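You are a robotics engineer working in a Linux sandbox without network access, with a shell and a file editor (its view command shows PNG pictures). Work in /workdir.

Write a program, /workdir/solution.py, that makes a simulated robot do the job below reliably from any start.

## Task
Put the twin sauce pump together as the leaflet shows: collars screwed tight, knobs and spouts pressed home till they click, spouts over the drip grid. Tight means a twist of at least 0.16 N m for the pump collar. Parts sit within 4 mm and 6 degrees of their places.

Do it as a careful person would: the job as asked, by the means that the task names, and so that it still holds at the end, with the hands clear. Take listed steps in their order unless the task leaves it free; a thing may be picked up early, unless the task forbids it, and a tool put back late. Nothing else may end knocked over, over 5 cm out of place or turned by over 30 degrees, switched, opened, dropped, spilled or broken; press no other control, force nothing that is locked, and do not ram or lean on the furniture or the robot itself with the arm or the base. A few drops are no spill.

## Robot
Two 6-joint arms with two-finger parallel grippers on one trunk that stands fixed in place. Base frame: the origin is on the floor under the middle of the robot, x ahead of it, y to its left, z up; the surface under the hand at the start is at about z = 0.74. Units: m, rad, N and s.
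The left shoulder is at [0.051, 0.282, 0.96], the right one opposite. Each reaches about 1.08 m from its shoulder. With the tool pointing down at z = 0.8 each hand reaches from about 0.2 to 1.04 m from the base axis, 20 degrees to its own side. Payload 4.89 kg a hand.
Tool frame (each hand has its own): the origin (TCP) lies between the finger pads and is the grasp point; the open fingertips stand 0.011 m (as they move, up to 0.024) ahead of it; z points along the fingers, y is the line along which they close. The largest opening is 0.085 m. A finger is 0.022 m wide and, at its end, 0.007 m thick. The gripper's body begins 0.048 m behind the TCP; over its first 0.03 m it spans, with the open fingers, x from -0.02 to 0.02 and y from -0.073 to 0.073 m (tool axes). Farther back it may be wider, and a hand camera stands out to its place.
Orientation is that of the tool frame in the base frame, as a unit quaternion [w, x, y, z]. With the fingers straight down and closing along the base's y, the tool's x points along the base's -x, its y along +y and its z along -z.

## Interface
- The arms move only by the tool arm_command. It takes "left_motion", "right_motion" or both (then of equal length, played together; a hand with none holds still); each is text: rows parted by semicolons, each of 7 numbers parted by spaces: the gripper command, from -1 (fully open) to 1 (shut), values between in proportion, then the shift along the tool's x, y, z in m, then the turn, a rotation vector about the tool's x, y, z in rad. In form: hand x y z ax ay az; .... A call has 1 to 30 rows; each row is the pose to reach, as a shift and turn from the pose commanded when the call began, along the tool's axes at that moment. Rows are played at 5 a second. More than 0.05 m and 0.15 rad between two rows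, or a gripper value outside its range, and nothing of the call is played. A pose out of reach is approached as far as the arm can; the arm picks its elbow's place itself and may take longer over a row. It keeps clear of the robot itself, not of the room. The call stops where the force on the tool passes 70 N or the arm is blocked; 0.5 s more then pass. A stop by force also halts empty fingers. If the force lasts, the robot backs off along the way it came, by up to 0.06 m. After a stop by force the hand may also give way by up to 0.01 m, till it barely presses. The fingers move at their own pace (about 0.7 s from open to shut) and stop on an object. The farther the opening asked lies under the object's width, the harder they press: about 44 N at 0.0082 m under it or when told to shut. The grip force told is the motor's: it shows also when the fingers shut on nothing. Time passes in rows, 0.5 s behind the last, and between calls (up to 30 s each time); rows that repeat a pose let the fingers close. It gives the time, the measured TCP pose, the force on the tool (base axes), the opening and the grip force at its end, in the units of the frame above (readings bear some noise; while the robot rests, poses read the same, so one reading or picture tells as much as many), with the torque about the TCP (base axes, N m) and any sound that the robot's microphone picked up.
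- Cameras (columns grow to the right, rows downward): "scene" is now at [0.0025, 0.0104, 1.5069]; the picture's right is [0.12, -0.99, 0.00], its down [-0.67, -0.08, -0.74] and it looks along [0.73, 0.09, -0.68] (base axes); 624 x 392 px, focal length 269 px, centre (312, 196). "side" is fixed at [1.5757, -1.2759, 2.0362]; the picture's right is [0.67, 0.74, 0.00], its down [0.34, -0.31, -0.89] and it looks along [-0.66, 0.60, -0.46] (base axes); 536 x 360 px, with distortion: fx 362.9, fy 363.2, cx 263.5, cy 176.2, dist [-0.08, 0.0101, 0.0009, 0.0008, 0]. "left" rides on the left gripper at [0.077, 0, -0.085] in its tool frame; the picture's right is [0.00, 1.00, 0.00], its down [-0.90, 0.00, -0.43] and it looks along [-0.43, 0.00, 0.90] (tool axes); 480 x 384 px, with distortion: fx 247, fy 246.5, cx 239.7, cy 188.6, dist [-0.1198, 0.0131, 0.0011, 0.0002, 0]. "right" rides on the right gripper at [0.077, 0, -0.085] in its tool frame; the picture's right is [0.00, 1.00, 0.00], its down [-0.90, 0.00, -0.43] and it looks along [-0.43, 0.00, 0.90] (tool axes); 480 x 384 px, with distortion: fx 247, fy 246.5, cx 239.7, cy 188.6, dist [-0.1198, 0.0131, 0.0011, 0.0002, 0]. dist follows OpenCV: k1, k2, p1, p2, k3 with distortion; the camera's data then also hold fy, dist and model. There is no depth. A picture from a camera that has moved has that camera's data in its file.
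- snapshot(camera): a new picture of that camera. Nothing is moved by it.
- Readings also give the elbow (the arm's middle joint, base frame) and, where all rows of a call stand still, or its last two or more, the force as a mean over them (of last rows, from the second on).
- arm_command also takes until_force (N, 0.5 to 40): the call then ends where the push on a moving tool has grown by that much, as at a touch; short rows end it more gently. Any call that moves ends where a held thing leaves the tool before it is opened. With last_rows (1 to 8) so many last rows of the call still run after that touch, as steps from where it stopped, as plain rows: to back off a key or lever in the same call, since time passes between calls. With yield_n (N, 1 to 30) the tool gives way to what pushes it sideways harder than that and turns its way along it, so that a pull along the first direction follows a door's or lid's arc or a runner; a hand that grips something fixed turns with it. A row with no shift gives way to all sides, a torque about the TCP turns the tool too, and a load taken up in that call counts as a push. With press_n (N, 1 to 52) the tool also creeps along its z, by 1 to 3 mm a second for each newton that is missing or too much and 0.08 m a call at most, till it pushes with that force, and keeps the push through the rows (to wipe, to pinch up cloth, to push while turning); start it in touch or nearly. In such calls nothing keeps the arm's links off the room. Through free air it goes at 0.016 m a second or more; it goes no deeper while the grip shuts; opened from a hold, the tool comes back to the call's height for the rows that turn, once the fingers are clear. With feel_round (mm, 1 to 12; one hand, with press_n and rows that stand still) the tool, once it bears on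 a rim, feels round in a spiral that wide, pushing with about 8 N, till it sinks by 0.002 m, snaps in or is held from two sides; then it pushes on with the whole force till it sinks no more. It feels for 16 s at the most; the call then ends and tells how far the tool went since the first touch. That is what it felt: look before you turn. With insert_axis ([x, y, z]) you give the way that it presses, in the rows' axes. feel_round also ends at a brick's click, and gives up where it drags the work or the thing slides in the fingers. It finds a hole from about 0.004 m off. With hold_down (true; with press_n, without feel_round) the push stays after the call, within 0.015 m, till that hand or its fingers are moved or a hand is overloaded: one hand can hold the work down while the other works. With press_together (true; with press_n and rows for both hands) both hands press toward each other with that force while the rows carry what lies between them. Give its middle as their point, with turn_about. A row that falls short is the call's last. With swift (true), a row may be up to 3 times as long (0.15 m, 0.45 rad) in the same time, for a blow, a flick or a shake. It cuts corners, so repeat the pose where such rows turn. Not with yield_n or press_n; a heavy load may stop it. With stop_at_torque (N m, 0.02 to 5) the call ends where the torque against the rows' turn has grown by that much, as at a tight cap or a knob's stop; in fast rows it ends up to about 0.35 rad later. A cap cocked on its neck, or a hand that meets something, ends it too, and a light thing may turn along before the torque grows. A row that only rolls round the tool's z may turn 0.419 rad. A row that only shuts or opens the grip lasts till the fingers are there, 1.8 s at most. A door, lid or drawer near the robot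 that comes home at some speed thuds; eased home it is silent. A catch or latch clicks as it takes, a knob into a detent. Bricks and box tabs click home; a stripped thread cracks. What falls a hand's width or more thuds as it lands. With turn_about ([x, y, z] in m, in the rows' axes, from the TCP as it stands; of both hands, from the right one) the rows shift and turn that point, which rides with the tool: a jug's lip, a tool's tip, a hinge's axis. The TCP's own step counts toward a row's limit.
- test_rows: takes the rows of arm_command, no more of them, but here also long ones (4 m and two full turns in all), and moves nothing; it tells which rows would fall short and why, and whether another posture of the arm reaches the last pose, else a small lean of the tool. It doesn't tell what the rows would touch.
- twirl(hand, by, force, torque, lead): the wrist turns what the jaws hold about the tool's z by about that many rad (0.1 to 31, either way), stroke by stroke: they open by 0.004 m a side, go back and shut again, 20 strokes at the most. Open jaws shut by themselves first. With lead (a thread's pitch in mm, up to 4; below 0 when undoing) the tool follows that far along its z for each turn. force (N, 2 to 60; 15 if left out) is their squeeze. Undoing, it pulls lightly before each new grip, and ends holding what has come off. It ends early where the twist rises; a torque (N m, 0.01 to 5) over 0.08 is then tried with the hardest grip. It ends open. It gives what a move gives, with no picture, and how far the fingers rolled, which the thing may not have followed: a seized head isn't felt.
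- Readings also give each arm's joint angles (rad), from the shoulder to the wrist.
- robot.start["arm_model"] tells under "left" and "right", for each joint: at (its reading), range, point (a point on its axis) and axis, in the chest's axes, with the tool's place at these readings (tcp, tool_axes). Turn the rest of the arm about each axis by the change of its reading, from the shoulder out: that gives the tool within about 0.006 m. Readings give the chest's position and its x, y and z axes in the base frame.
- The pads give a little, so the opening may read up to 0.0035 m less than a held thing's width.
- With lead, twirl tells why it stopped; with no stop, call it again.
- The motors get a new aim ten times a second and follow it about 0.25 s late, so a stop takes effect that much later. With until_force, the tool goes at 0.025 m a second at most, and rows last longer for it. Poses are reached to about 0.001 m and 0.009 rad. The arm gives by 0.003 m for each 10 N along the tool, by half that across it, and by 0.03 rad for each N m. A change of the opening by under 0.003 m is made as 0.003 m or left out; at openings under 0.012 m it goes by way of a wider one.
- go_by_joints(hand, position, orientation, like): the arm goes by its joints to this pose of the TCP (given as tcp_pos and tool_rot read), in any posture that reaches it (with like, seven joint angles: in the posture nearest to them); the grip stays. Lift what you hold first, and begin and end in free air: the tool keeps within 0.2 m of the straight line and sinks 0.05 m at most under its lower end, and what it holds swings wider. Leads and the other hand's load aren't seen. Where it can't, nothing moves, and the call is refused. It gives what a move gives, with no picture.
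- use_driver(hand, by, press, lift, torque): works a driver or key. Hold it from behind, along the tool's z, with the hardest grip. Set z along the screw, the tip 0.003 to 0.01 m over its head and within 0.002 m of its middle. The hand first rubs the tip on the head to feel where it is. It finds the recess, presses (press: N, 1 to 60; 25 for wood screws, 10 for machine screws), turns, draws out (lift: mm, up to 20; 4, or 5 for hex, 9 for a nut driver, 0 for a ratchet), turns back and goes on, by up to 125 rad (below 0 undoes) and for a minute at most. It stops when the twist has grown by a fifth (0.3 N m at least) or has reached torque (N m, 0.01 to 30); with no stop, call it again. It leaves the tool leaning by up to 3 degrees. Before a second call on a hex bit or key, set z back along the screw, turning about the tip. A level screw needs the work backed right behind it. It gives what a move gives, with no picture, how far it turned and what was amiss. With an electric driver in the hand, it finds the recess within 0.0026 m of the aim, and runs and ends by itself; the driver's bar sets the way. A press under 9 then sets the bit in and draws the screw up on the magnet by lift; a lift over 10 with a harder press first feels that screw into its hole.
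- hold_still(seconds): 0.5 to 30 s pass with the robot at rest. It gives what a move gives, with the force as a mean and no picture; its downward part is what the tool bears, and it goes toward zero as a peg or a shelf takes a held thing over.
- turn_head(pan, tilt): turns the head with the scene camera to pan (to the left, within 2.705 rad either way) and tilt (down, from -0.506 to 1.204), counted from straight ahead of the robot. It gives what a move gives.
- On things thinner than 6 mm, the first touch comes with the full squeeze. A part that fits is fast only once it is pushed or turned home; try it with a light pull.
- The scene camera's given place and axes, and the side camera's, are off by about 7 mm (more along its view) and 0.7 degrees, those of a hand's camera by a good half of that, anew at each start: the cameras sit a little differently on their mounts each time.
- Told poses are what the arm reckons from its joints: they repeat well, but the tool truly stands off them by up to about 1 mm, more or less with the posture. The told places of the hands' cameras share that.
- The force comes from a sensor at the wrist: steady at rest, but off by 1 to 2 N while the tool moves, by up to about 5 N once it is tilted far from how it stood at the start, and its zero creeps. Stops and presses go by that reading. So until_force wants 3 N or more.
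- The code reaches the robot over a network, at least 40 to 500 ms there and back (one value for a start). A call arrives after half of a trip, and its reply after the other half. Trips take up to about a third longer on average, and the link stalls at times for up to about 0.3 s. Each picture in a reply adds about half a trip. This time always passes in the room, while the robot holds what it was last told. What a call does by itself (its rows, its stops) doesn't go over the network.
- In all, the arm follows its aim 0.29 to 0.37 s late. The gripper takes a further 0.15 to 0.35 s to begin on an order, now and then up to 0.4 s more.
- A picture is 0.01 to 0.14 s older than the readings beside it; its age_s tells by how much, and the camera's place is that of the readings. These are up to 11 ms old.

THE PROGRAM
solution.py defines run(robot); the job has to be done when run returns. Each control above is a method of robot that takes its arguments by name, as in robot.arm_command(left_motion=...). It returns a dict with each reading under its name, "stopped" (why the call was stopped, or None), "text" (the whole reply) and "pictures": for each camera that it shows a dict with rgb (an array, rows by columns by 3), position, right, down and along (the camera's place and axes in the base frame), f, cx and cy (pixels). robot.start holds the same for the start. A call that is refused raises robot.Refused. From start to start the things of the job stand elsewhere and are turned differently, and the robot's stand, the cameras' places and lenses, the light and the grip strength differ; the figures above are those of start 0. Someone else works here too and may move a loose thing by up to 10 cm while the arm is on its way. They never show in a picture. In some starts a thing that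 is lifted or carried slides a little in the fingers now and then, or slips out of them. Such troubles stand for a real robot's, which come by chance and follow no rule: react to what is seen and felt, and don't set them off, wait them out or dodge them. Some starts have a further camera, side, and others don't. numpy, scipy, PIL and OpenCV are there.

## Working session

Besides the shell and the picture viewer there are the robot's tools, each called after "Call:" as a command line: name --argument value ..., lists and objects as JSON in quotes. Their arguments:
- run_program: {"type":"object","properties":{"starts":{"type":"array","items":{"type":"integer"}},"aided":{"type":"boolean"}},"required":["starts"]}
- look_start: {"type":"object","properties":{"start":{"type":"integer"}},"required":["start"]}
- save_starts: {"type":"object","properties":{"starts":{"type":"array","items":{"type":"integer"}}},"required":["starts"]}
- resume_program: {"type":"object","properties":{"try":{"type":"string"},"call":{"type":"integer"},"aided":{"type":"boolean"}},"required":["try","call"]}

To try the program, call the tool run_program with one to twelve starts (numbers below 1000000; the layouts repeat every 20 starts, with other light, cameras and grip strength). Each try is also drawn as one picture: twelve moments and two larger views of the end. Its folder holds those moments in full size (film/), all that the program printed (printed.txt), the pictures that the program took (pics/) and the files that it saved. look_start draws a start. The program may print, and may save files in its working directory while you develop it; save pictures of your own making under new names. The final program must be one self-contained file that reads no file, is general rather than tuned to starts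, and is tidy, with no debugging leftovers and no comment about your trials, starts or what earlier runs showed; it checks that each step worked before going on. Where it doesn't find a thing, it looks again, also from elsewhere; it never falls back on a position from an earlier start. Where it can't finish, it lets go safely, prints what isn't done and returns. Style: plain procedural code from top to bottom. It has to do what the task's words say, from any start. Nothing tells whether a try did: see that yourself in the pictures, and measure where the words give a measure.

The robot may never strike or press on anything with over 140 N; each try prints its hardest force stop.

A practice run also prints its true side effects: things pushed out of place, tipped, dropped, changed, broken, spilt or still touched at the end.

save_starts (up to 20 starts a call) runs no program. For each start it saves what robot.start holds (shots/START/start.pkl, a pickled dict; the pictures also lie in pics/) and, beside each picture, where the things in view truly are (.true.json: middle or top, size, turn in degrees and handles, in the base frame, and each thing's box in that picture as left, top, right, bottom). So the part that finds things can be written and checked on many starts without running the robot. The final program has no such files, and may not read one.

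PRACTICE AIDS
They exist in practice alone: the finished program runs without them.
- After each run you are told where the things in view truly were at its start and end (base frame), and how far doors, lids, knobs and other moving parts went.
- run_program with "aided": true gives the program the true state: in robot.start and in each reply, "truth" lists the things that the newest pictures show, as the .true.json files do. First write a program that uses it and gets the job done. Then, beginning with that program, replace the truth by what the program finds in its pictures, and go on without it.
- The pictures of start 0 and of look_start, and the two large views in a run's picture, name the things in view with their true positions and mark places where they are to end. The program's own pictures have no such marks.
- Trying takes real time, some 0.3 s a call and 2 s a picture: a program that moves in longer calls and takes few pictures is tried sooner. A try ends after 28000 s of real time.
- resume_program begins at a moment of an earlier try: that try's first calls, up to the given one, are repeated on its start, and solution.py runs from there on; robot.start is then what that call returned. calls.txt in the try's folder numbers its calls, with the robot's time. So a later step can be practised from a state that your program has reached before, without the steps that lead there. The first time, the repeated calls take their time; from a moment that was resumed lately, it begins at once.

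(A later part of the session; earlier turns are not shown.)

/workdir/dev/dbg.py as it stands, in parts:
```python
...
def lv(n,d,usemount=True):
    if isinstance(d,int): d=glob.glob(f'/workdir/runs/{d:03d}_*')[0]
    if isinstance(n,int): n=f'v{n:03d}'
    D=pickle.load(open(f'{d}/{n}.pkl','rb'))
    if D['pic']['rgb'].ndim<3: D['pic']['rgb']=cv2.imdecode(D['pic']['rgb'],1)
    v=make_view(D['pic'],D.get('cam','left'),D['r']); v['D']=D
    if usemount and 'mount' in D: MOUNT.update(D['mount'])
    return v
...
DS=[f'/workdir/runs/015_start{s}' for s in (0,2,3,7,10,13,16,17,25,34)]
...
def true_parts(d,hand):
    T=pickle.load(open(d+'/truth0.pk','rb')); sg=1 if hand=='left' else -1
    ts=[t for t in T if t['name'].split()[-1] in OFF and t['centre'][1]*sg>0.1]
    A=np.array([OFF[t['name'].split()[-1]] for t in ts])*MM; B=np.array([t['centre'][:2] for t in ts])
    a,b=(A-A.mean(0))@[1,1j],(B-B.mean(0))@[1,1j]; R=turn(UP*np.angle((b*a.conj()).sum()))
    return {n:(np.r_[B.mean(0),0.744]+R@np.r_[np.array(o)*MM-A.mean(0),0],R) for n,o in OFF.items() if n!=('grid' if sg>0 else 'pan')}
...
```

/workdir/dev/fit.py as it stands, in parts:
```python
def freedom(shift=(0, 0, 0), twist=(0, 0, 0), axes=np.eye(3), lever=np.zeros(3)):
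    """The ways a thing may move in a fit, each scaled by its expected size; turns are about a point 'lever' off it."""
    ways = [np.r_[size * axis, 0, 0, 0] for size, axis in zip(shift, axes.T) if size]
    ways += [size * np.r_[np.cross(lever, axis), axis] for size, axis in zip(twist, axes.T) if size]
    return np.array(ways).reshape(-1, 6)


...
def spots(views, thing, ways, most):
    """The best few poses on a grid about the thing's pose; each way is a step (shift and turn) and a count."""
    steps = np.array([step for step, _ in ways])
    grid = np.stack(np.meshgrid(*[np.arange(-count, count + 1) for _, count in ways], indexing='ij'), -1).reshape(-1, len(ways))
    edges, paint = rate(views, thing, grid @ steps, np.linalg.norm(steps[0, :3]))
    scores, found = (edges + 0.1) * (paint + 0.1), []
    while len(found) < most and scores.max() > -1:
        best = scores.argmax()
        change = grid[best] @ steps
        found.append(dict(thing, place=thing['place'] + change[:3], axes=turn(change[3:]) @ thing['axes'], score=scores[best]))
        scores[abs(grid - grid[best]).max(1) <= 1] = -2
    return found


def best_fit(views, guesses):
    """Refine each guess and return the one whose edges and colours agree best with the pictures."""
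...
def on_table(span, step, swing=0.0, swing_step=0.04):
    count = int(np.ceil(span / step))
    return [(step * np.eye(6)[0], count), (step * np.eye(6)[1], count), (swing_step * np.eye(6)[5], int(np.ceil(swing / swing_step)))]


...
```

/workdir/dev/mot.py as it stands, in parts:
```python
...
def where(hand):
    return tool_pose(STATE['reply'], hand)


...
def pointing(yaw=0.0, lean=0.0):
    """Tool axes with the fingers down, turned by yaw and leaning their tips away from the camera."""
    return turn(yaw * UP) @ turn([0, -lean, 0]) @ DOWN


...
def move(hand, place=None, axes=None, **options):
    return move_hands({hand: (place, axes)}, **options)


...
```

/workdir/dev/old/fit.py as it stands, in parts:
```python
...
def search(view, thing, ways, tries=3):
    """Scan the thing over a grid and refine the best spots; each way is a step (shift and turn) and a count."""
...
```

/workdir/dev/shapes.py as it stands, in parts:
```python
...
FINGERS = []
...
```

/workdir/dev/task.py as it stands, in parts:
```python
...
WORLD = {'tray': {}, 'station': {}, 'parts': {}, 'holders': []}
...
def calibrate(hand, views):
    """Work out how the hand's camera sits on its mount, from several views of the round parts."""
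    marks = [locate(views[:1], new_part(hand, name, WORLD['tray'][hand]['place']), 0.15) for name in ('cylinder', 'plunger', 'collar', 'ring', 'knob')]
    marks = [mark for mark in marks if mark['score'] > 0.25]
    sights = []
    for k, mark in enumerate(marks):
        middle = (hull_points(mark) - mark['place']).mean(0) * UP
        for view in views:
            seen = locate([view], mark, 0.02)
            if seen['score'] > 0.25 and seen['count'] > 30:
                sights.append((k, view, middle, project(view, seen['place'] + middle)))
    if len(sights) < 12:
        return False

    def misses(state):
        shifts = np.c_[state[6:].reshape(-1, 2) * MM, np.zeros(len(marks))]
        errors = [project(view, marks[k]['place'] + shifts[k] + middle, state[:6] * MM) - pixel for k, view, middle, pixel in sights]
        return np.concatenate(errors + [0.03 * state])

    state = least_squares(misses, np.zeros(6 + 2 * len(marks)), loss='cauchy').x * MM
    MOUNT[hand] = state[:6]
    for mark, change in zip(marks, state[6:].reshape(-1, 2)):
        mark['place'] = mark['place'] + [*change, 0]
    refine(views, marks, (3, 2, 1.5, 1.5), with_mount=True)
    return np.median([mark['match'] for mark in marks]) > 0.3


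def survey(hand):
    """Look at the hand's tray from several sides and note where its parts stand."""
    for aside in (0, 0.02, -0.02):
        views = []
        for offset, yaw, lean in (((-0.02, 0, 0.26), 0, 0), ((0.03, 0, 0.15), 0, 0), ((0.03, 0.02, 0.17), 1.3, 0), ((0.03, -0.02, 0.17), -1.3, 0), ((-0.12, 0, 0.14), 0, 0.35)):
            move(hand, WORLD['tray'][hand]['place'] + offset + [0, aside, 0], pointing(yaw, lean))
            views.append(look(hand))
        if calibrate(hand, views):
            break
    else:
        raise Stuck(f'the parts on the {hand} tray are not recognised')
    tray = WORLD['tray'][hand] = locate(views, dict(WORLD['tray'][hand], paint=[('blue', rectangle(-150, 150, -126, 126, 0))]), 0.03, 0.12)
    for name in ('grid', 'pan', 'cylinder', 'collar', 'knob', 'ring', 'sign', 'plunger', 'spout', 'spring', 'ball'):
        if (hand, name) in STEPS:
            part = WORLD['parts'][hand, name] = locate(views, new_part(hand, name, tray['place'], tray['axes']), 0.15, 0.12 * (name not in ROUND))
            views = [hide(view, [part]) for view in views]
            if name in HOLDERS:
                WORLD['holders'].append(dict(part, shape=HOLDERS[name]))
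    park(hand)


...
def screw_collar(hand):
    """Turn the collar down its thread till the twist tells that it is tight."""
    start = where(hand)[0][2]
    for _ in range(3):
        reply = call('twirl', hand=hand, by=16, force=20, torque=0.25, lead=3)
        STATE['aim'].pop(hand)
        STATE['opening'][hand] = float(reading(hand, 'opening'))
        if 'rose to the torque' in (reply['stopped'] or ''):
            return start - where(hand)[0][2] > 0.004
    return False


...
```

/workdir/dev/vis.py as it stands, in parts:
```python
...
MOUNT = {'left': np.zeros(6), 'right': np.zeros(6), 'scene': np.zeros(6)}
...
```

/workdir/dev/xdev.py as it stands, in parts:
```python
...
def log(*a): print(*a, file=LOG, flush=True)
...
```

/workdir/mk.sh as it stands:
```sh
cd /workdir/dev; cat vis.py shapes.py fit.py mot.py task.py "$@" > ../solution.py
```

```bash
cd /workdir/dev; cat > ed.py <<'E'
class F:
    def __init__(s,n): s.n=n; s.s=open('/workdir/dev/'+n).read()
    def rep(s,a,b):
        assert s.s.count(a)==1,(a,s.s.count(a)); s.s=s.s.replace(a,b); s.save()
    def func(s,name,new):
        import re
        m=re.search(r'^def '+name+r'\(.*?(?=^\S|\Z)',s.s[0:],re.S|re.M)
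        i=s.s.index('def '+name+'(') if s.s.startswith('def '+name) else s.s.index('\ndef '+name+'(')+1
        m=re.search(r'\n(?=\S)',s.s[i:]); j=i+m.start()+1 if m else len(s.s)
        s.s=s.s[:i]+(new.strip('\n')+'\n\n\n' if new else '')+s.s[j:]; s.s=s.s.rstrip('\n')+'\n'; s.save()
    def save(s): open('/workdir/dev/'+s.n,'w').write(s.s)
E
python3 - <<'E'
from ed import F
t=F('task.py')
t.rep("""    MOUNT[hand] = state[:6]
    for mark, change in zip(marks, state[6:].reshape(-1, 2)):
        mark['place'] = mark['place'] + [*change, 0]
    refine(views, marks, (3, 2, 1.5, 1.5), with_mount=True)
    return np.median([mark['match'] for mark in marks]) > 0.3
""","""    MOUNT[hand] = state[:6]
    blend = dict(views[0], rgb=np.mean([view['rgb'] for view in views], 0), image=np.mean([view['image'] for view in views], 0), maps={})
    tcp, axes = blend.pop('tool')
    fingers = dict(shape=FINGERS, paint=[], place=tcp, axes=axes, free=freedom((0.003, 0.003, 0.003)))
    fingers = best_fit([blend], spots([blend], fingers, on_table(0.014, 0.001), 4))
    off = fingers['place'] - tcp
    MOUNT[hand] = MOUNT[hand] - np.r_[blend['axes'] @ off, 0, 0, 0]
    for mark, change in zip(marks, state[6:].reshape(-1, 2)):
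        mark['place'] = mark['place'] + [*(change - off[:2]), 0]
    fingers.update(place=tcp, free=freedom(), views=[blend] * len(views))
    refine(views, marks + [fingers], (3, 2, 1.5, 1.5), with_mount=True)
    return fingers['match'] > 0.4 and np.median([mark['match'] for mark in marks]) > 0.3
""")
t.rep("from several views of the round parts.","from the round parts in several views and from its own fingers.")
t.rep("""        for offset, yaw, lean in (((-0.02, 0, 0.26), 0, 0), ((0.03, 0, 0.15), 0, 0), ((0.03, 0.02, 0.17), 1.3, 0), ((0.03, -0.02, 0.17), -1.3, 0), ((-0.12, 0, 0.14), 0, 0.35)):
            move(hand, WORLD['tray'][hand]['place'] + offset + [0, aside, 0], pointing(yaw, lean))""","""        for offset, lean in (((-0.02, 0, 0.28), 0), ((0.02, 0.07, 0.18), 0), ((0.02, -0.07, 0.18), 0), ((0.03, 0, 0.14), 0), ((-0.12, 0, 0.14), 0.35)):
            move(hand, WORLD['tray'][hand]['place'] + offset + [0, aside, 0], pointing(0, lean))""")
f=F('fit.py')
f.rep("    scores, found = (edges + 0.1) * (paint + 0.1), []","    scores, found = (edges + 0.1) * (paint + 0.1), []") 
E
cat > t10.py <<'E'
exec(open('dbg.py').read())
_refine=refine
def refine(views,things,*a,**k):
    _refine(views,things,*a,**k)
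    if k.get('with_mount'): L[:]=things
L=[]
for d in DS:
  for hand,o in (('left',0),('right',18)):
    P=true_parts(d,hand); WORLD['tray'][hand]=dict(place=P['plunger'][0]+[-0.115,0,0]+np.random.randn(3)*[.012,.012,0])
    V=[lv(o+n,d,False) for n in (1,2,5,11,13)]; MOUNT[hand]=np.zeros(6); print([round(v['opening'],3) for v in V]) if d==DS[0] else 0
    ok=calibrate(hand,V)
    print(d[-7:],hand,ok,(MOUNT[hand]*1000).round(1),np.mean([t['place']-P[t['name']][0] for t in L[:-1]],0).round(4)*1000,round(min(t['match'] for t in L[:-1]),2),round(L[-1]['match'],2))
E
python3 t10.py
```

```text
[0.085, 0.085, 0.085, 0.085, 0.085]
_start0 left True [-0.8 -0.4 14.  -5.1 -2.3  1.5] [-0.1  0.1 -0.1] 0.41 0.67
[0.085, 0.085, 0.085, 0.085, 0.085]
_start0 right True [  0.7  -2.3  -1.3  -7.7  -7.2 -10.9] [ 0.3 -0.5 -0.1] 0.54 0.73
_start2 left True [ 5.2  5.   1.4  7.9 -0.5  2.9] [-0.4  0.   0.1] 0.46 0.75
_start2 right True [ 5.6  4.9 -0.2 -0.6 -4.8 -7.4] [-0.3  0.7 -0.2] 0.53 0.74
_start3 left True [-0.2 -3.3 -1.7  1.   3.1 10.5] [ 0.1 -0.6 -0.1] 0.4 0.65
_start3 right True [ 0.3  0.4 -4.4  4.1  2.8  1.8] [ 0.3 -0.6  0.1] 0.44 0.71
_start7 left True [ -1.3   2.9 -14.6  -4.    5.4  -3.3] [ 2.  -0.2  0. ] 0.34 0.73
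_start7 right True [ 0.2  1.2  9.7 -4.9 -1.4 -4.6] [0.4 1.  0.3] 0.46 0.71
start10 left True [ 2.4  6.6  7.6  4.1  5.3 -1.5] [-0.  0.  0.] 0.45 0.7
start10 right True [-2.2 -1.3  5.4  3.1 -5.5 -0.5] [-0.2 -0.2  0.1] 0.45 0.72
start13 left True [-2.9 -1.  -2.2  1.8  1.  -1.7] [ 0.2 -0.2 -0.1] 0.47 0.74
start13 right True [-3.5 -3.3  6.2 -5.1 -2.1 -9.2] [ 0.3 -0.3  0.3] 0.46 0.71
start16 left True [ 7.5  4.4 -4.3  2.  -3.6 -3.8] [ 0.5 -0.7  0.1] 0.38 0.64
start16 right True [ 1.   3.2  7.6  4.9 -2.7  9.4] [-0.1  0.6  0.1] 0.51 0.72
start17 left True [ 3.3  0.4  2.8  5.   2.3 -0.4] [ 0.  -0.3  0.1] 0.44 0.71
start17 right True [0.2 5.5 2.2 7.  3.5 5. ] [ 0.6 -0.7  0.1] 0.46 0.71
start25 left True [ 2.1  1.6  3.5 -4.4  3.3 -3.4] [-0.2 -0.7 -0. ] 0.46 0.71
start25 right True [-0.1 -3.2 -8.  -0.8 -1.6  2.7] [-0.  -0.7  0.1] 0.49 0.71
start34 left True [ 2.  -0.6 -2.3 -7.  -8.3 -5.7] [ 0.2 -0.3 -0.2] 0.45 0.72
start34 right True [-2.5  4.6 -1.4 -2.6 -5.8 -0.3] [ 0.1 -1.  -0. ] 0.51 0.69
```

```bash
cd /workdir/dev; python3 - <<'E'
from ed import F
t=F('task.py')
t.rep("return start - where(hand)[0][2] > 0.004","return start - where(hand)[0][2] > 0.002")
E
cat > lg.sh <<'E'
# usage: lg.sh run_dir from-pattern to-pattern
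sed -n "/$2/,/$3/p" /workdir/runs/$1/log.txt | grep -v "look v" | sed -e "s/stopped in row.*//" -e "s/{'until_force': \([0-9]\)}/uf\1/" -e "s/'insert_axis': \[[^]]*\]//" | cut -c1-${W:-200}
E
cd ..; sh mk.sh xdev.py
```

```text
(no output)
```

Call:
run_program --starts '[0,1,4,5]' --aided true

```text
start 0: the program ran to its end; ended at 1083 s after 601 calls; force stops 0; side effects: none; picture: runs/018_start0/film.png
truly, at the start (base frame, m): sauce pump station middle [0.957, 0.061, 0.815], turned -90.0 degrees; pump cylinder middle [0.91, 0.44, 0.788], turned -90.0 degrees; valve ball middle [0.75, 0.355, 0.753], turned -90.0 degrees; pump spring middle [0.83, 0.44, 0.766], turned -90.0 degrees; pump plunger middle [0.91, 0.355, 0.791], turned -90.0 degrees; portion ring middle [0.75, 0.44, 0.751], turned -90.0 degrees; ketchup sign middle [0.75, 0.27, 0.765], turned -90.0 degrees; pump cylinder middle [0.91, -0.17, 0.788], turned -90.0 degrees; valve ball middle [0.75, -0.255, 0.753], turned -90.0 degrees; pump spring middle [0.83, -0.17, 0.766], turned -90.0 degrees; pump plunger middle [0.91, -0.255, 0.791], turned -90.0 degrees; portion ring middle [0.75, -0.17, 0.751], turned -90.0 degrees; mustard sign middle [0.75, -0.34, 0.765], turned -90.0 degrees; drip pan middle [0.685, 0.355, 0.754], turned -90.0 degrees; drip grid middle [0.685, -0.255, 0.76], turned -90.0 degrees; pump collar middle [0.83, 0.355, 0.752], turned -90.0 degrees
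truly, at the end (base frame, m): sauce pump station middle [0.95, 0.062, 0.815], turned -90.0 degrees; pump cylinder middle [1.0, 0.127, 0.848], turned -89.0 degrees; pump spring middle [0.999, 0.128, 0.83], turned -82.0 degrees; pump plunger middle [1.0, 0.128, 0.9], turned -87.0 degrees; portion ring middle [1.0, 0.127, 0.903], turned -89.0 degrees; ketchup sign middle [1.047, 0.127, 0.896], turned -90.0 degrees; pump cylinder middle [1.001, -0.002, 0.848], turned -90.0 degrees; pump spring middle [1.001, -0.004, 0.83], turned -94.0 degrees; pump plunger middle [1.001, -0.002, 0.9], turned -90.0 degrees; portion ring middle [1.0, -0.002, 0.903], turned -90.0 degrees; mustard sign middle [1.048, -0.002, 0.896], turned -90.0 degrees; drip pan middle [0.883, 0.061, 0.764], turned -90.0 degrees; drip grid middle [0.882, 0.061, 0.774], turned -90.0 degrees; pump collar middle [1.0, 0.128, 0.888], turned -83.0 degrees; red pump knob middle [1.0, 0.128, 0.95], turned -91.0 degrees; pump spout middle [0.912, 0.126, 0.916], turned -88.0 degrees
search right spring

start 1: the program ran to its end; ended at 1120 s after 582 calls; force stops 0; side effects: none; picture: runs/018_start1/film.png
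truly, at the start (base frame, m): sauce pump station middle [0.92, 0.049, 0.815], turned -93.0 degrees; pump cylinder middle [0.91, 0.44, 0.788], turned -90.0 degrees; valve ball middle [0.75, 0.355, 0.753], turned -90.0 degrees; pump spring middle [0.83, 0.44, 0.766], turned -90.0 degrees; pump plunger middle [0.91, 0.355, 0.791], turned -90.0 degrees; portion ring middle [0.75, 0.44, 0.751], turned -90.0 degrees; ketchup sign middle [0.75, 0.27, 0.765], turned -90.0 degrees; pump cylinder middle [0.91, -0.173, 0.788], turned -91.0 degrees; valve ball middle [0.75, -0.257, 0.753], turned -91.0 degrees; pump spring middle [0.83, -0.173, 0.766], turned -91.0 degrees; pump plunger middle [0.91, -0.258, 0.791], turned -91.0 degrees; portion ring middle [0.75, -0.172, 0.751], turned -91.0 degrees; mustard sign middle [0.749, -0.342, 0.765], turned -91.0 degrees; drip pan middle [0.685, 0.355, 0.754], turned -90.0 degrees; drip grid middle [0.685, -0.256, 0.76], turned -91.0 degrees; pump collar middle [0.83, 0.355, 0.752], turned -90.0 degrees
truly, at the end (base frame, m): sauce pump station middle [0.915, 0.051, 0.815], turned -91.0 degrees; pump cylinder middle [0.967, 0.115, 0.848], turned -94.0 degrees; pump spring middle [0.966, 0.114, 0.83], turned -93.0 degrees; pump plunger middle [0.967, 0.115, 0.9], turned -110.0 degrees; portion ring middle [0.966, 0.115, 0.903], turned -92.0 degrees; ketchup sign middle [1.013, 0.114, 0.896], turned -91.0 degrees; pump cylinder middle [0.964, -0.016, 0.848], turned -92.0 degrees; pump spring middle [0.963, -0.015, 0.83], turned -92.0 degrees; pump plunger middle [0.964, -0.015, 0.9], turned -92.0 degrees; portion ring middle [0.964, -0.015, 0.903], turned -92.0 degrees; mustard sign middle [1.01, -0.016, 0.896], turned -91.0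 degrees; drip pan middle [0.848, 0.051, 0.764], turned -91.0 degrees; drip grid middle [0.848, 0.052, 0.774], turned -91.0 degrees; pump collar middle [0.967, 0.114, 0.888], turned -131.0 degrees; red pump knob middle [0.967, 0.115, 0.95], turned -110.0 degrees; pump spout middle [0.879, 0.117, 0.916], turned -92.0 degrees

start 4: the program ran to its end; ended at 1152 s after 597 calls; force stops 0; side effects: none; picture: runs/018_start4/film.png
truly, at the start (base frame, m): sauce pump station middle [0.957, 0.048, 0.815], turned -92.0 degrees; pump cylinder middle [0.912, 0.439, 0.788], turned -90.0 degrees; valve ball middle [0.752, 0.354, 0.753], turned -90.0 degrees; pump spring middle [0.832, 0.439, 0.766], turned -90.0 degrees; pump plunger middle [0.912, 0.354, 0.791], turned -90.0 degrees; portion ring middle [0.752, 0.439, 0.751], turned -90.0 degrees; ketchup sign middle [0.753, 0.269, 0.765], turned -90.0 degrees; pump cylinder middle [0.91, -0.17, 0.788], turned -90.0 degrees; valve ball middle [0.75, -0.255, 0.753], turned -90.0 degrees; pump spring middle [0.83, -0.17, 0.766], turned -90.0 degrees; pump plunger middle [0.91, -0.255, 0.791], turned -90.0 degrees; portion ring middle [0.75, -0.17, 0.751], turned -90.0 degrees; mustard sign middle [0.75, -0.34, 0.765], turned -90.0 degrees; drip pan middle [0.687, 0.354, 0.754], turned -90.0 degrees; drip grid middle [0.685, -0.255, 0.76], turned -90.0 degrees; pump collar middle [0.832, 0.354, 0.752], turned -90.0 degrees
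truly, at the end (base frame, m): sauce pump station middle [0.952, 0.045, 0.815], turned -92.0 degrees; pump plunger middle [1.004, 0.109, 0.9], turned -95.0 degrees; portion ring middle [1.004, 0.109, 0.903], turned -91.0 degrees; ketchup sign middle [1.051, 0.108, 0.896], turned -92.0 degrees; pump plunger middle [1.0, -0.02, 0.9], turned -92.0 degrees; portion ring middle [1.0, -0.02, 0.903], turned -92.0 degrees; mustard sign middle [1.046, -0.022, 0.896], turned -92.0 degrees; drip pan middle [0.884, 0.048, 0.764], turned -91.0 degrees; drip grid middle [0.884, 0.05, 0.774], turned -90.0 degrees; pump collar middle [1.004, 0.109, 0.888], turned -86.0 degrees; red pump knob middle [1.004, 0.109, 0.95], turned -95.0 degrees; pump spout middle [0.916, 0.111, 0.916], turned -91.0 degrees; pump collar middle [1.001, -0.021, 0.888], turned -83.0 degrees; yellow pump knob middle [1.0, -0.02, 0.95], turned -92.0 degrees; pump spout middle [0.912, -0.019, 0.916], turned -91.0 degrees; pump parts tray middle [0.795, -0.255, 0.759], turned -90.0 degrees

start 5: the program ran to its end; ended at 1365 s after 653 calls; force stops 0; side effects: none; picture: runs/018_start5/film.png
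truly, at the start (base frame, m): sauce pump station middle [0.947, 0.061, 0.815], turned -93.0 degrees; pump cylinder middle [0.91, 0.44, 0.788], turned -90.0 degrees; valve ball middle [0.75, 0.355, 0.753], turned -90.0 degrees; pump spring middle [0.83, 0.44, 0.766], turned -90.0 degrees; pump plunger middle [0.91, 0.355, 0.791], turned -90.0 degrees; portion ring middle [0.75, 0.44, 0.751], turned -90.0 degrees; ketchup sign middle [0.75, 0.27, 0.765], turned -90.0 degrees; pump cylinder middle [0.91, -0.17, 0.788], turned -90.0 degrees; valve ball middle [0.75, -0.255, 0.753], turned -90.0 degrees; pump spring middle [0.83, -0.17, 0.766], turned -90.0 degrees; pump plunger middle [0.91, -0.255, 0.791], turned -90.0 degrees; portion ring middle [0.75, -0.17, 0.751], turned -90.0 degrees; mustard sign middle [0.75, -0.34, 0.765], turned -90.0 degrees; drip pan middle [0.685, 0.355, 0.754], turned -90.0 degrees; drip grid middle [0.685, -0.255, 0.76], turned -90.0 degrees; pump collar middle [0.83, 0.355, 0.752], turned -90.0 degrees
truly, at the end (base frame, m): sauce pump station middle [0.942, 0.062, 0.815], turned -92.0 degrees; pump cylinder middle [0.995, 0.126, 0.848], turned -94.0 degrees; pump spring middle [0.994, 0.126, 0.83], turned -91.0 degrees; pump plunger middle [0.995, 0.125, 0.9], turned -99.0 degrees; portion ring middle [0.994, 0.125, 0.903], turned -92.0 degrees; ketchup sign middle [1.04, 0.122, 0.896], turned -92.0 degrees; pump cylinder middle [0.989, -0.006, 0.848], turned -92.0 degrees; pump spring middle [0.989, -0.006, 0.83], turned -95.0 degrees; pump plunger middle [0.989, -0.005, 0.9], turned -92.0 degrees; portion ring middle [0.989, -0.004, 0.903], turned -92.0 degrees; mustard sign middle [1.035, -0.007, 0.896], turned -92.0 degrees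; drip pan middle [0.874, 0.065, 0.764], turned -92.0 degrees; drip grid middle [0.874, 0.064, 0.774], turned -91.0 degrees; pump collar middle [0.994, 0.125, 0.888], turned 111.0 degrees; red pump knob middle [0.995, 0.125, 0.95], turned -101.0 degrees; pump spout middle [0.906, 0.129, 0.916], turned -94.0 degrees
search left pan
search left pan
search left pan
```

```bash
cd /workdir/dev; cat > sm.py <<'E'
import sys,re,glob
# compact per-step summary
for d in sorted(sum([glob.glob('/workdir/runs/'+a+'*') for a in sys.argv[1:]],[])):
    print('==',d.split('/')[-1]); line=''
    for l in open(d+'/log.txt'):
        l=re.sub(r'\s+',' ',l).replace('[ ','[').replace(' ]',']')
        if l.startswith('STEP'): print(line); line=l.split()[1][0].upper()+' '+l.split()[2][:6].ljust(6)
        elif l.startswith(' grip'): line+=' G'+re.match(r' grip (.*?) n',l).group(1)
        elif l.startswith(' foot'): line+=' f'+l[6:].strip()
        elif l.startswith(' seat'): line+=' S'+re.match(r' seat (.*?) n',l).group(1)
        elif 'SEARCH' in l: line+=' SEARCH'
        elif 'feel_round' in l: line+=' FEEL'
        elif 'rolled' in l: line+=' rolled '+re.search(r'rolled: (\S+?)\'',l).group(1)
        if 'heard' in l: line+=' '+re.search(r'heard: (.*?)\'',l).group(1)+''.join('@'+x for x in re.findall(r"press_n': (\d+)",l))
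        if l.startswith(' locate station 0.004'): line+=' st'+re.search(r' s (\S+)',l).group(1)
    print(line)
E
python3 sm.py 018
```

```text
== 018_start0

L pan    G[-0.2 -0. 4.7] [0. -8.6 -0.1] s 0.28 f[-71.5 -0.7 22.1] S[1. -0.4 -0.3] [0. 0.7 0.1] s 0.45
R grid   G[0.5 -0.1 -0.7] [0.1 0. 0.] s 0.77 f[-67.3 -0.4 19.2] S[-1. -0.3 2.5] [-0.3 -1.4 -0.3] s 0.57
L cylind G[-0.3 -0.2 0.] [0.3 0.2 -0.] s 0.53 st0.55 f[49.7 64.8 66.3] S[0.3 -0.6 0.6] [0.2 -0.2 0.] s 0.34
R cylind G[-0.2 -0.2 0.4] [-0. 0. 0.] s 0.64 st0.54 f[49.9 -64.7 65.6] S[-0.5 0.1 0.2] [-0.1 0.3 -0.] s 0.45
L ball   G[-7.8 -0.6 6.3] [0. -11.7 -0.] s 0.22 st0.47 f[49.9 65.7 148.8] thud S[0.4 -0. 0.2] [0. 0.2 -0.] s 0.08
R ball   G[0.1 -0.1 -1.5] [0. 0. -0.] s 0.14 st0.49 f[51.1 -65.4 149.3] S[0.5 -0.7 0.2] [0. 0.2 -0.] s 0.21
L spring G[-3.2 -0.1 2.2] [0. -3.3 0.] s 0.36 st0.50 f[50.3 65.6 122.2] S[-0.8 0.2 -0.6] [-0. -1.1 0.] s 0.14
R spring SEARCH G[-1.4 -0.4 1.8] [0.1 -0.8 0.] s 0.48 st0.49 f[49.8 -64.2 121.6] S[-0.3 -1.4 -0.2] [0.2 -0.5 -0.] s 0.15
L plunge G[0. -0. 0.2] [0.1 0.2 -0.] s 0.53 st0.54 f[50.1 65.4 113.1] S[-0.2 0.1 0.6] [-0.2 0.5 -0.] s 0.27
R plunge G[-1.2 0.2 0.6] [-0. -1.3 0.] s 0.59 st0.52 f[50.2 -65. 113.1] S[-0.7 -0.1 0.4] [-0.1 1. -0.] s 0.32
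L collar G[-0.8 0.3 0.8] [0. 1.2 0.] s 0.46 st0.53 f[49.8 64.8 146.7] rolled 12.252 S[0.5 -0.1 -0.4] [0.1 -1.3 -0.] s 0.45
R collar G[-0.7 -0. 0.8] [0. 1.2 -0.] s 0.53 st0.51 f[50.1 -64.6 147.9] rolled 13.91 S[-0.2 0.1 0.3] [-0. -0.5 0.] s 0.50
L ring   G[-1.8 -0.1 2.] [0. 1.8 0.] s 0.40 st0.53 f[50.1 64.9 156.7] S[-0.3 0. 0.9] [0. -0.8 -0.] s 0.44
R ring   G[-0.4 -0. 0.4] [-0. 1.6 0.] s 0.44 st0.49 f[49.4 -64.6 156.5] S[-0.4 0.1 0.9] [-0. -1.2 -0.] s 0.51
L knob   G[-0.6 0.1 1.] [-0. 0.7 0.] s 0.43 st0.55 f[50. 64.8 199.6] snap@35 S[0.1 0.2 0.7] [-0.4 -0.1 -0.] s 0.43
R knob   G[-0.8 -0.1 0.8] [-0. 0.5 0.] s 0.52 st0.49 f[49.9 -64.8 199.5] snap@25 S[0.2 0.5 1.5] [-0.1 0.2 -0.] s 0.53
L sign   G[-1.1 -0.1 0.5] [0. -1. -0.1] s 0.44 st0.44 f[96.4 64.9 146.1] FEEL f[98.6 64.4 133.7] S[0.3 -0. 0.4] [0. 0.4 -0.1] s 0.08
R sign   G[1.3 -0.2 2.4] [0. 3.9 -0.1] s 0.46 st0.36 f[96. -64.9 135.2] S[-0.3 0.1 -0.3] [-0.1 -0.3 0.3] s 0.16
L spout  G[-17.5 0.1 5.2] [0. -12.3 0.1] s 0.32 st0.49 f[-8.5 65. 136.8] snap@20 S[0.3 0.2 -0.4] [-0.2 0.5 0.2] s 0.20
R spout  G[2. 0.2 -1.] [0. 1.7 -0.1] s 0.41 st0.56 f[-8.4 -65.2 149.8] FEEL f[-7.6 -64.3 135.6] snap@20 S[-0.3 0. 0.7] [-0.2 -0.2 1.7] s 0.37
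P back  
== 018_start1

L pan    G[2.2 -0. 2.7] [0. 2. -0.1] s 0.49 f[-71.7 -0.3 20.9] S[-0.1 -0.4 -0.3] [0.2 -2.2 -0.1] s 0.48
R grid   G[0.4 0.1 -0.5] [-0. 0.1 0.1] s 0.70 f[-67.6 0.1 18.8] S[-1.3 0.3 2.2] [-0.1 -1.8 -0.] s 0.58
L cylind G[0.1 -0.5 -0.2] [0.4 -0.1 0.] s 0.61 st0.60 f[50.3 65.3 65.] S[-0.2 -0.1 0.5] [-0.2 -0.2 -0.] s 0.38
R cylind G[-0.1 -0.4 0.1] [0.3 0. 0.] s 0.61 st0.58 f[50.3 -64.8 64.9] S[-0.4 -0.4 0.2] [-0.1 0.3 -0.] s 0.47
L ball   G[-3.6 -0.6 2.7] [0. -3.1 -0.] s 0.21 st0.50 f[50.2 65.3 149.1] thud S[-0.4 0.4 -0.2] [-0. -0.2 0.] s 0.24
R ball   G[-0.8 -0.2 0.2] [0. -0.1 -0.] s 0.15 st0.49 f[50.2 -64.6 149.3] thud S[-1.5 -0.3 -0.6] [0. -0.6 -0.] s 0.23
L spring G[-3.6 -0.5 2.1] [0.1 -3. -0.] s 0.50 st0.57 f[50.7 65. 121.9] S[-1. -0.1 -0.6] [0.1 -1.4 -0.] s 0.13
R spring G[-3.5 -0.1 6.7] [-0. -0.7 -0.] s 0.55 st0.55 f[50.1 -65.1 122.7] S[-1.1 0.3 -0.6] [-0.1 -1.5 0.] s 0.14
L plunge G[-0.1 -0.1 0.3] [0. -1.2 -0.] s 0.59 st0.60 f[50.2 65.2 113.] S[-0. -0.1 0.1] [-0.3 0.1 -0.] s 0.31
R plunge G[-0.5 0. 0.2] [0. -1.1 0.] s 0.61 st0.55 f[50.4 -65.1 112.3] S[-0.1 -0.6 0.8] [-0.3 0.3 0.] s 0.34
L collar G[-0.4 -0.1 -0.8] [0. 1.2 0.] s 0.55 st0.56 f[49.6 65.2 145.8] rolled 13.073 S[-0.8 0.4 0.4] [-0.1 -1.3 0.] s 0.51
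R collar G[-0.2 -0. 0.] [-0. 1.3 0.] s 0.53 st0.57 f[50.3 -65. 147.1] rolled 13.893 S[-0.4 -0.2 -0.2] [-0. -0.8 -0.] s 0.51
L ring   G[-0.2 0.1 -0.] [-0. 1.7 -0.] s 0.51 st0.50 f[49.7 64.3 156.5] S[-0.6 -0.4 0.7] [0. -1. -0.] s 0.52
R ring   G[0.3 0. -0.1] [-0. 1.8 -0.] s 0.54 st0.55 f[50. -64.8 155.8] S[-0.4 0.2 0.8] [0. -0.4 -0.] s 0.52
L knob   G[-0.4 0.1 0.7] [0. 0.3 -0.] s 0.48 st0.51 f[49.9 65.4 199.3] snap@35 S[-0.3 0.3 0.7] [-0.2 -0.2 -0.] s 0.50
R knob   G[0.1 0.1 0.6] [0. 1. -0.] s 0.48 st0.52 f[50.5 -64.5 199.3] snap@35 S[-0.8 0.2 0.8] [-0. 0. -0.] s 0.55
L sign   G[-0.5 0.1 -0.] [0. -0.9 -0.1] s 0.52 st0.46 f[96.3 64.8 134.2] S[-0.2 0.4 -0.3] [0. -0.4 -0.3] s 0.19
R sign   G[0.3 0.2 1.6] [0. 3.3 -0.2] s 0.54 st0.39 f[97.2 -64.8 146.8] FEEL f[95.4 -65.3 135.1] S[-0.3 0.3 -0.4] [0. -0.3 -0.2] s 0.17
L spout  G[3.4 0.6 -1.5] [0. 2.4 0.7] s 0.37 st0.56 f[-8.7 65.2 135.9] snap@14 S[-0.4 -1. 0.7] [-0.5 -0.3 -1.6] s 0.39
R spout  G[3. -0.1 -2.1] [-0. 2.9 0.4] s 0.34 st0.57 f[-8.9 -64.9 135.8] snap@27 S[-0.3 -0.7 -0.3] [-0.6 -0.4 0.4] s 0.29
P back  
== 018_start4

L pan    G[-2.6 -0. 5.7] [0. 4.6 -0.1] s 0.39 f[-70.9 -0. 21.1] S[1.1 -0.2 -0.4] [-0.1 0.2 -0.] s 0.45
R grid   G[0.7 0.1 -0.6] [-0.1 -0.1 -0.] s 0.72 f[-67.7 -0.7 32.6] FEEL f[-67.4 2. 17.] S[4.7 -0.7 -3.3] [-0.5 -1. 0.8] s 0.50
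L cylind G[0.2 0.4 -0.1] [-0.2 0.1 0.] s 0.58 st0.57 f[50.2 64.6 66.8] S[0.4 -0.1 1.] [0. -0.3 0.] s 0.37
R cylind G[0.3 0. 0.] [-0. 0.1 -0.] s 0.59 st0.56 f[49.7 -65.4 65.2] S[0.2 0.2 0.4] [0.1 0. 0.] s 0.41
L ball   G[-7. -0.4 6.2] [0. -11.6 -0.] s 0.22 st0.55 f[49.5 64.9 148.6] S[2.6 0.1 0.9] [-0. 1.1 -0.] s 0.30
R ball   G[-1.2 -0. -0.6] [0. -0.1 0.] s 0.13 st0.45 f[50.7 -65.5 149.4] S[0.7 0.5 0.2] [-0. 0.3 -0.] s 0.11
L spring G[-2.9 -0.3 -0.2] [0.1 -2.2 0.] s 0.46 st0.55 f[50.1 64.2 121.9] S[-1.4 0.2 -0.6] [-0. -2. 0.] s 0.13
R spring G[-2.4 0.1 1.8] [-0. -2.7 -0.] s 0.44 st0.59 f[49.9 -64.6 121.9] S[-0.9 0. -0.3] [-0. -1.2 0.] s 0.12
L plunge G[0.5 0.1 -0.3] [-0. 0.5 -0.] s 0.57 st0.56 f[49.2 64.6 112.6] S[1.1 -0.8 0.4] [-0.5 -1.1 -0.] s 0.13
R plunge G[0.3 0.5 -1.2] [-0.1 0.2 -0.] s 0.55 st0.54 f[49.8 -64.6 112.1] S[2.1 -0.4 0.7] [-0.3 -1.6 0.] s 0.12
L collar G[-0.6 -0.2 -0.1] [0. 1.6 0.] s 0.50 st0.53 f[49.6 65.4 145.8] rolled 12.235 S[0.1 0.4 -0.3] [0. -1.7 -0.] s 0.50
R collar G[0. 0.5 -0.] [-0. 1.2 -0.] s 0.48 st0.52 f[49.5 -65.4 145.5] rolled 12.113 S[-0.4 -0.2 -0.1] [-0. -2. -0.] s 0.51
L ring   G[-0.2 -0.2 -0.3] [0. 1.6 0.] s 0.44 st0.61 f[49.7 65.2 155.9] S[-0.5 0. 0.6] [-0.2 -0.9 0.] s 0.47
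R ring   G[-1.5 0.2 1.7] [-0. 1.4 0.] s 0.40 st0.60 f[50.3 -65.2 155.5] S[-0.3 -0. 1.] [0.1 -0.6 -0.] s 0.54
L knob   G[-0.5 0.2 0.4] [0. -0.3 0.] s 0.51 st0.60 f[50.1 64.8 199.3] snap@35 S[-0.3 -0.3 0.4] [-0.1 -0.1 -0.] s 0.45
R knob   G[-0.4 -0.1 0.1] [-0. 0.2 0.] s 0.50 st0.58 f[49.8 -64.8 198.9] snap@35 S[-0.5 0.4 1.] [0. -0.1 0.] s 0.44
L sign   G[0.1 0. 1.] [-0. 1. -0.] s 0.55 st0.46 f[96.1 65.3 134.3] S[-0.1 0.2 -1.2] [-0.1 -0.2 0.2] s 0.43
R sign   G[0.7 -0.2 1.2] [0. 2. -0.1] s 0.55 st0.31 f[96.4 -65.8 134.3] S[-0.1 -0.7 -0.3] [-0. 0. 0.5] s 0.26
L spout  G[3.1 0.1 -1.3] [0. 2. -0.] s 0.31 st0.51 f[-7.5 64.7 149.1] FEEL f[-6.9 65. 134.5] snap@14 S[-0.1 -0.8 0.2] [-0.2 -0.4 0.4] s 0.31
R spout  G[3.5 0.1 -1.9] [-0. 3.1 0.5] s 0.30 st0.52 f[-8.4 -65.7 147.1] FEEL f[-4.8 -66. 133.8] snap@20 S[-0.7 -2. 1.1] [-0.8 -0.2 -0.4] s 0.39
P back  
== 018_start5

L pan    SEARCH SEARCH SEARCH G[-10.9 -0. -6.1] [-0. -11.7 0.1] s 0.55 f[-70.9 0.3 21.6] S[0. 0.8 -0.8] [-0.3 -0.1 0.4] s 0.40
R grid   G[0.7 -0. -0.9] [0. 0.1 -0.2] s 0.73 f[-67.4 0.6 33.3] FEEL f[-67.4 -1.2 17.2] S[-1. -0.6 2.3] [-0.2 0.6 1.] s 0.66
L cylind G[-0.1 0. -0.2] [0. -0. 0.] s 0.55 st0.57 f[50.1 65.5 66.4] S[0.2 0.3 0.5] [0.1 -0.1 0.] s 0.38
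R cylind G[0.5 -0.5 -0.3] [0.4 0.1 0.] s 0.62 st0.63 f[49.8 -65.5 65.6] S[-0.4 -0.3 0.3] [0.2 0.1 0.] s 0.40
L ball   G[-2.5 -0.3 4.4] [0. 2.8 -0.] s 0.19 st0.49 f[50.3 65. 149.2] thud S[-1.8 -0.5 -0.7] [0. -0.8 -0.] s 0.21
R ball   G[-3.7 -0.1 4.7] [0. 5.7 0.] s 0.12 st0.57 f[49.9 -65.2 149.2] thud S[-0.7 0.4 -0.3] [-0. -0.3 0.] s 0.15
L spring G[-2.3 -0.4 1.4] [0.1 -2.7 -0.] s 0.43 st0.56 f[50.2 65.4 121.6] S[-0.1 1.2 -0.] [-0.3 -0.2 0.] s 0.13
R spring G[-1.3 -0.4 1.1] [0.1 -0.6 0.] s 0.44 st0.64 f[50.5 -64.3 122.1] S[-0.5 -0.6 -0.3] [0.1 -0.6 -0.] s 0.08
L plunge G[0.7 -0.3 0.5] [0.1 0.4 -0.] s 0.50 st0.57 f[50.4 65.3 113.4] S[-1.1 -0.1 0.3] [-0.2 0.9 0.] s 0.32
R plunge G[0.2 -0. 0.2] [0. -0.1 0.] s 0.55 st0.61 f[50.9 -64.6 112.6] S[2.3 -0.5 0.7] [-0.5 -1.3 0.] s 0.12
L collar G[-0.9 -0.1 0.7] [0. 1.2 -0.] s 0.48 st0.56 f[50.1 64.9 147.3] rolled 14.382 S[0.4 -0.2 -0.6] [0.1 -1.2 -0.] s 0.47
R collar G[-0.5 0.1 0.4] [-0. 1. -0.] s 0.49 st0.61 f[49.7 -65.3 145.8] rolled 12.078 S[-0.3 0. -0.1] [-0. -1.7 -0.] s 0.51
L ring   G[-0.9 -0. 1.8] [-0. 2. 0.] s 0.43 st0.54 f[50.7 64.9 156.2] S[0.4 -0.2 0.9] [0. -0.7 -0.] s 0.47
R ring   G[-0.3 0.1 -0.1] [-0. 1. 0.] s 0.44 st0.63 f[50.2 -64.5 155.9] S[-0.2 0.7 1.3] [0. -1.3 0.] s 0.56
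L knob   G[-0.8 0.2 0.] [0. -0.5 0.] s 0.48 st0.56 f[50.3 65.5 199.2] snap@25 S[0.3 -0.1 0.1] [-0.3 -0.2 0.] s 0.43
R knob   G[0.2 0. 0.4] [-0. 0.4 -0.] s 0.49 st0.61 f[50.5 -64.8 199.1] snap@25 S[0.4 0.4 1.] [-0.1 -0.2 0.] s 0.51
L sign   G[-1.2 0.1 1.] [0. -0. -0.2] s 0.44 st0.46 f[96.5 64.8 146.2] FEEL f[96.1 64.8 134.6] S[0.1 -0.4 -1.] [0.1 0.3 0.2] s 0.34
R sign   G[0.3 0.2 -0.7] [-0. -0.5 0.1] s 0.41 st0.35 f[95.8 -65.6 134.2] S[-0.2 -0.5 -0.7] [0.2 -0.3 -0.5] s 0.23
L spout  G[-19.7 -0.3 1.8] [-0. -11.2 -0.3] s 0.19 st0.52 f[-7.7 64.3 148.2] FEEL f[-6.3 64.8 134.8] snap@27 S[-0.1 0.2 0.1] [0.2 -0.3 -1.1] s 0.24
R spout  G[2.9 0.3 -1.6] [0. 2.4 0.4] s 0.43 st0.57 f[-8. -64.8 148.1] FEEL f[-6.5 -64.3 134.4] snap@20 S[-0.2 -0.2 0.4] [0. -0. 0.2] s 0.28
P back  
```

```bash
cd /workdir/dev; sh lg.sh 018_start5 "STEP left pan" "STEP right grid"; sh lg.sh 018_start0 "STEP right spring" "STEP left plunger"; sh lg.sh 018_start0 "STEP push" "END"
```

```text
STEP left pan call 61 t 136.7
    locate pan 0.008 [683.8 357.  743.8] [ 0.   0.  -0.7] s 0.32 m 0.32 n 102 | true [0.685, 0.355, 0.754] yaw -90.0 tilt 0 z [0.744, 0.764]
     66 left uf5 [680.  455.5 813.3] F [0.2, 0.5, 0.4] o 0.0207 g 0.0  
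    locate pan 0.008 [686.6 351.6 743.8] [0. 0. 0.] s 0.34 m 0.34 n 68 | true [0.685, 0.355, 0.754] yaw -90.0 tilt 0 z [0.744, 0.764]
  take None
  SEARCH left pan
    locate pan 0.15 [683.5 356.1 743.7] [ 0.   0.  -0.2] s 0.27 m 0.27 n 310 | true [0.685, 0.355, 0.754] yaw -90.0 tilt 0 z [0.744, 0.764]
    locate pan 0.008 [683.8 357.  743.7] [ 0.   0.  -1.1] s 0.31 m 0.31 n 104 | true [0.685, 0.355, 0.754] yaw -90.0 tilt 0 z [0.744, 0.764]
     83 left uf5 [681.1 455.5 813.2] F [0.2, -0.5, -0.1] o 0.0213 g 0.1  
    locate pan 0.008 [686.7 351.5 743.7] [0.  0.  0.1] s 0.34 m 0.34 n 68 | true [0.685, 0.355, 0.754] yaw -90.0 tilt 0 z [0.744, 0.764]
  take None
  SEARCH left pan
    locate pan 0.15 [684.6 356.6 743.7] [ 0.   0.  -1.2] s 0.27 m 0.27 n 311 | true [0.685, 0.355, 0.754] yaw -90.0 tilt 0 z [0.744, 0.764]
    locate pan 0.008 [683.7 357.3 743.7] [ 0.   0.  -0.7] s 0.32 m 0.32 n 103 | true [0.685, 0.355, 0.754] yaw -90.0 tilt 0 z [0.744, 0.764]
     100 left uf5 [679.8 455.7 813.5] F [-0.5, 0.2, -0.4] o 0.0213 g 0.1  
    locate pan 0.008 [686.5 351.2 743.7] [0.  0.  0.1] s 0.34 m 0.34 n 68 | true [0.685, 0.355, 0.754] yaw -90.0 tilt 0 z [0.744, 0.764]
  take None
  SEARCH left pan
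    locate pan 0.15 [685.5 356.6 743.6] [0.  0.  1.1] s 0.27 m 0.27 n 309 | true [0.685, 0.355, 0.754] yaw -90.0 tilt 0 z [0.744, 0.764]
    locate pan 0.008 [686.7 356.7 743.6] [0.  0.  0.2] s 0.29 m 0.29 n 103 | true [0.685, 0.355, 0.754] yaw -90.0 tilt 0 z [0.744, 0.764]
     117 left uf5 [680.9 455.9 813. ] F [0.8, -0.6, 0.4] o 0.0207 g 0.0  
    locate pan 0.008 [686.4 351.5 743.6] [ 0.  0. -0.] s 0.34 m 0.34 n 66 | true [0.685, 0.355, 0.754] yaw -90.0 tilt 0 z [0.744, 0.764]
     120 left uf5 [681.9 449.6 778.1] F [-0.2, -0.8, 0.3] o 0.0207 g 0.1  
  take (array([  2. , -98.5,  34.4]), array(0.0029), array(32.1), array([ -0. , -11.5,  -0. ]))
  grip [-10.9  -0.   -6.1] [ -0.  -11.7   0.1] s 0.55 n 23 reck [671.2  52.2 785.4] | true [0.669, 0.052, 0.794] yaw -92.0 tilt 1 z [0.782, 0.806]
     127 left uf5 [670.6 149.8 802.9] F [0.1, -0.3, -0.2] o 0.0029 g 32.5  
     133 left uf5 [669.8 150.8 794.9] F [0.2, -0.1, -0.2] o 0.0029 g 32.0 
      foot [-70.9   0.3  21.6]
     137 left uf5 [623.3  53.2 777.1] F [-0.2, -0.4, -0.1] o 0.0847 g 0.0  
     138 left uf4 [632.2  53.9 777.7] F [-2.0, -0.2, -0.3] o 0.0847 g 0.0 
  seat [ 0.   0.8 -0.8] [-0.3 -0.1  0.4] s 0.40 n 104 | true [0.674, 0.052, 0.764] yaw -92.0 tilt 0 z [0.754, 0.774]
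STEP right grid call 143 t 271.8
STEP right spring call 242 t 385.1
    locate spring 0.008 [ 829.6 -169.3  744. ] [0.  0.  0.2] s 0.20 m 0.30 n 72 | true [0.83, -0.17, 0.766] yaw -90.0 tilt 0 z [0.744, 0.789]
     247 right uf5 [ 829.6 -169.1  837.9] F [0.4, 0.4, 0.3] o 0.0461 g 0.1  
    locate spring 0.008 [ 828.6 -162.3  744. ] [0.  0.  0.2] s 0.00 m 0.00 n 72 | true [0.775, -0.198, 0.766] yaw -92.0 tilt 0 z [0.744, 0.789]
  take None
  SEARCH right spring
    locate spring 0.15 [ 775.6 -199.4  743.9] [0.  0.  0.2] s 0.31 m 0.39 n 215 | true [0.775, -0.198, 0.766] yaw -92.0 tilt 0 z [0.744, 0.789]
    locate spring 0.008 [ 775.5 -198.1  743.9] [0.  0.  0.2] s 0.23 m 0.34 n 72 | true [0.775, -0.198, 0.766] yaw -92.0 tilt 0 z [0.744, 0.789]
     264 right uf5 [ 775.7 -198.4  837.7] F [0.1, 0.8, 0.1] o 0.0461 g 0.2  
    locate spring 0.008 [ 775.3 -198.1  743.9] [0.  0.  0.2] s 0.22 m 0.32 n 72 | true [0.775, -0.198, 0.766] yaw -92.0 tilt 0 z [0.744, 0.789]
     267 right uf5 [ 774.7 -197.5  801. ] F [0.1, 0.7, 0.7] o 0.0461 g 0.0  
  take (array([-0.4,  0. , 57.3]), array(0.0276), array(43.4), array([0., 0., 0.]))
  grip [-1.4 -0.4  1.8] [ 0.1 -0.8  0. ] s 0.48 n 44 reck [788.6 -14.3 916.4] | true [0.788, -0.015, 0.939] yaw -91.0 tilt 1 z [0.917, 0.962]
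    locate station 0.004 [738.2  50.  739.6] [0.  0.  0.6] s 0.49 m 0.49 n 456 | true [0.739, 0.05, 0.815] yaw -89.0 tilt 0 z [0.74, 0.891]
     274 right uf5 [788.8 -14.5 956.7] F [0.1, 0.6, -0.1] o 0.0276 g 44.0  
     280 right uf5 [788.1 -13.4 918.5] F [0.9, 0.9, 0.3] o 0.0276 g 44.4  
      foot [ 49.8 -64.2 121.6]
  seat [-0.3 -1.4 -0.2] [ 0.2 -0.5 -0. ] s 0.15 n 72 | true [0.79, -0.016, 0.83] yaw -94.0 tilt 0 z [0.808, 0.853]
STEP left plunger call 286 t 440.9
STEP push back call 589 t 1054.6
     592 right uf5 [607.5  51.4 756.6] F [0.1, 0.7, -0.7] o 0.0852 g 0.1  
    locate station 0.15 [949.5  62.  739.1] [0.  0.  0.3] s 0.41 m 0.41 n 688 | true [0.95, 0.062, 0.815] yaw -90.0 tilt 0 z [0.74, 0.891]
    locate station 0.008 [950.3  62.  738.3] [0.  0.  0.4] s 0.42 m 0.42 n 669 | true [0.95, 0.062, 0.815] yaw -90.0 tilt 0 z [0.74, 0.891]
END 601 1083.0
```

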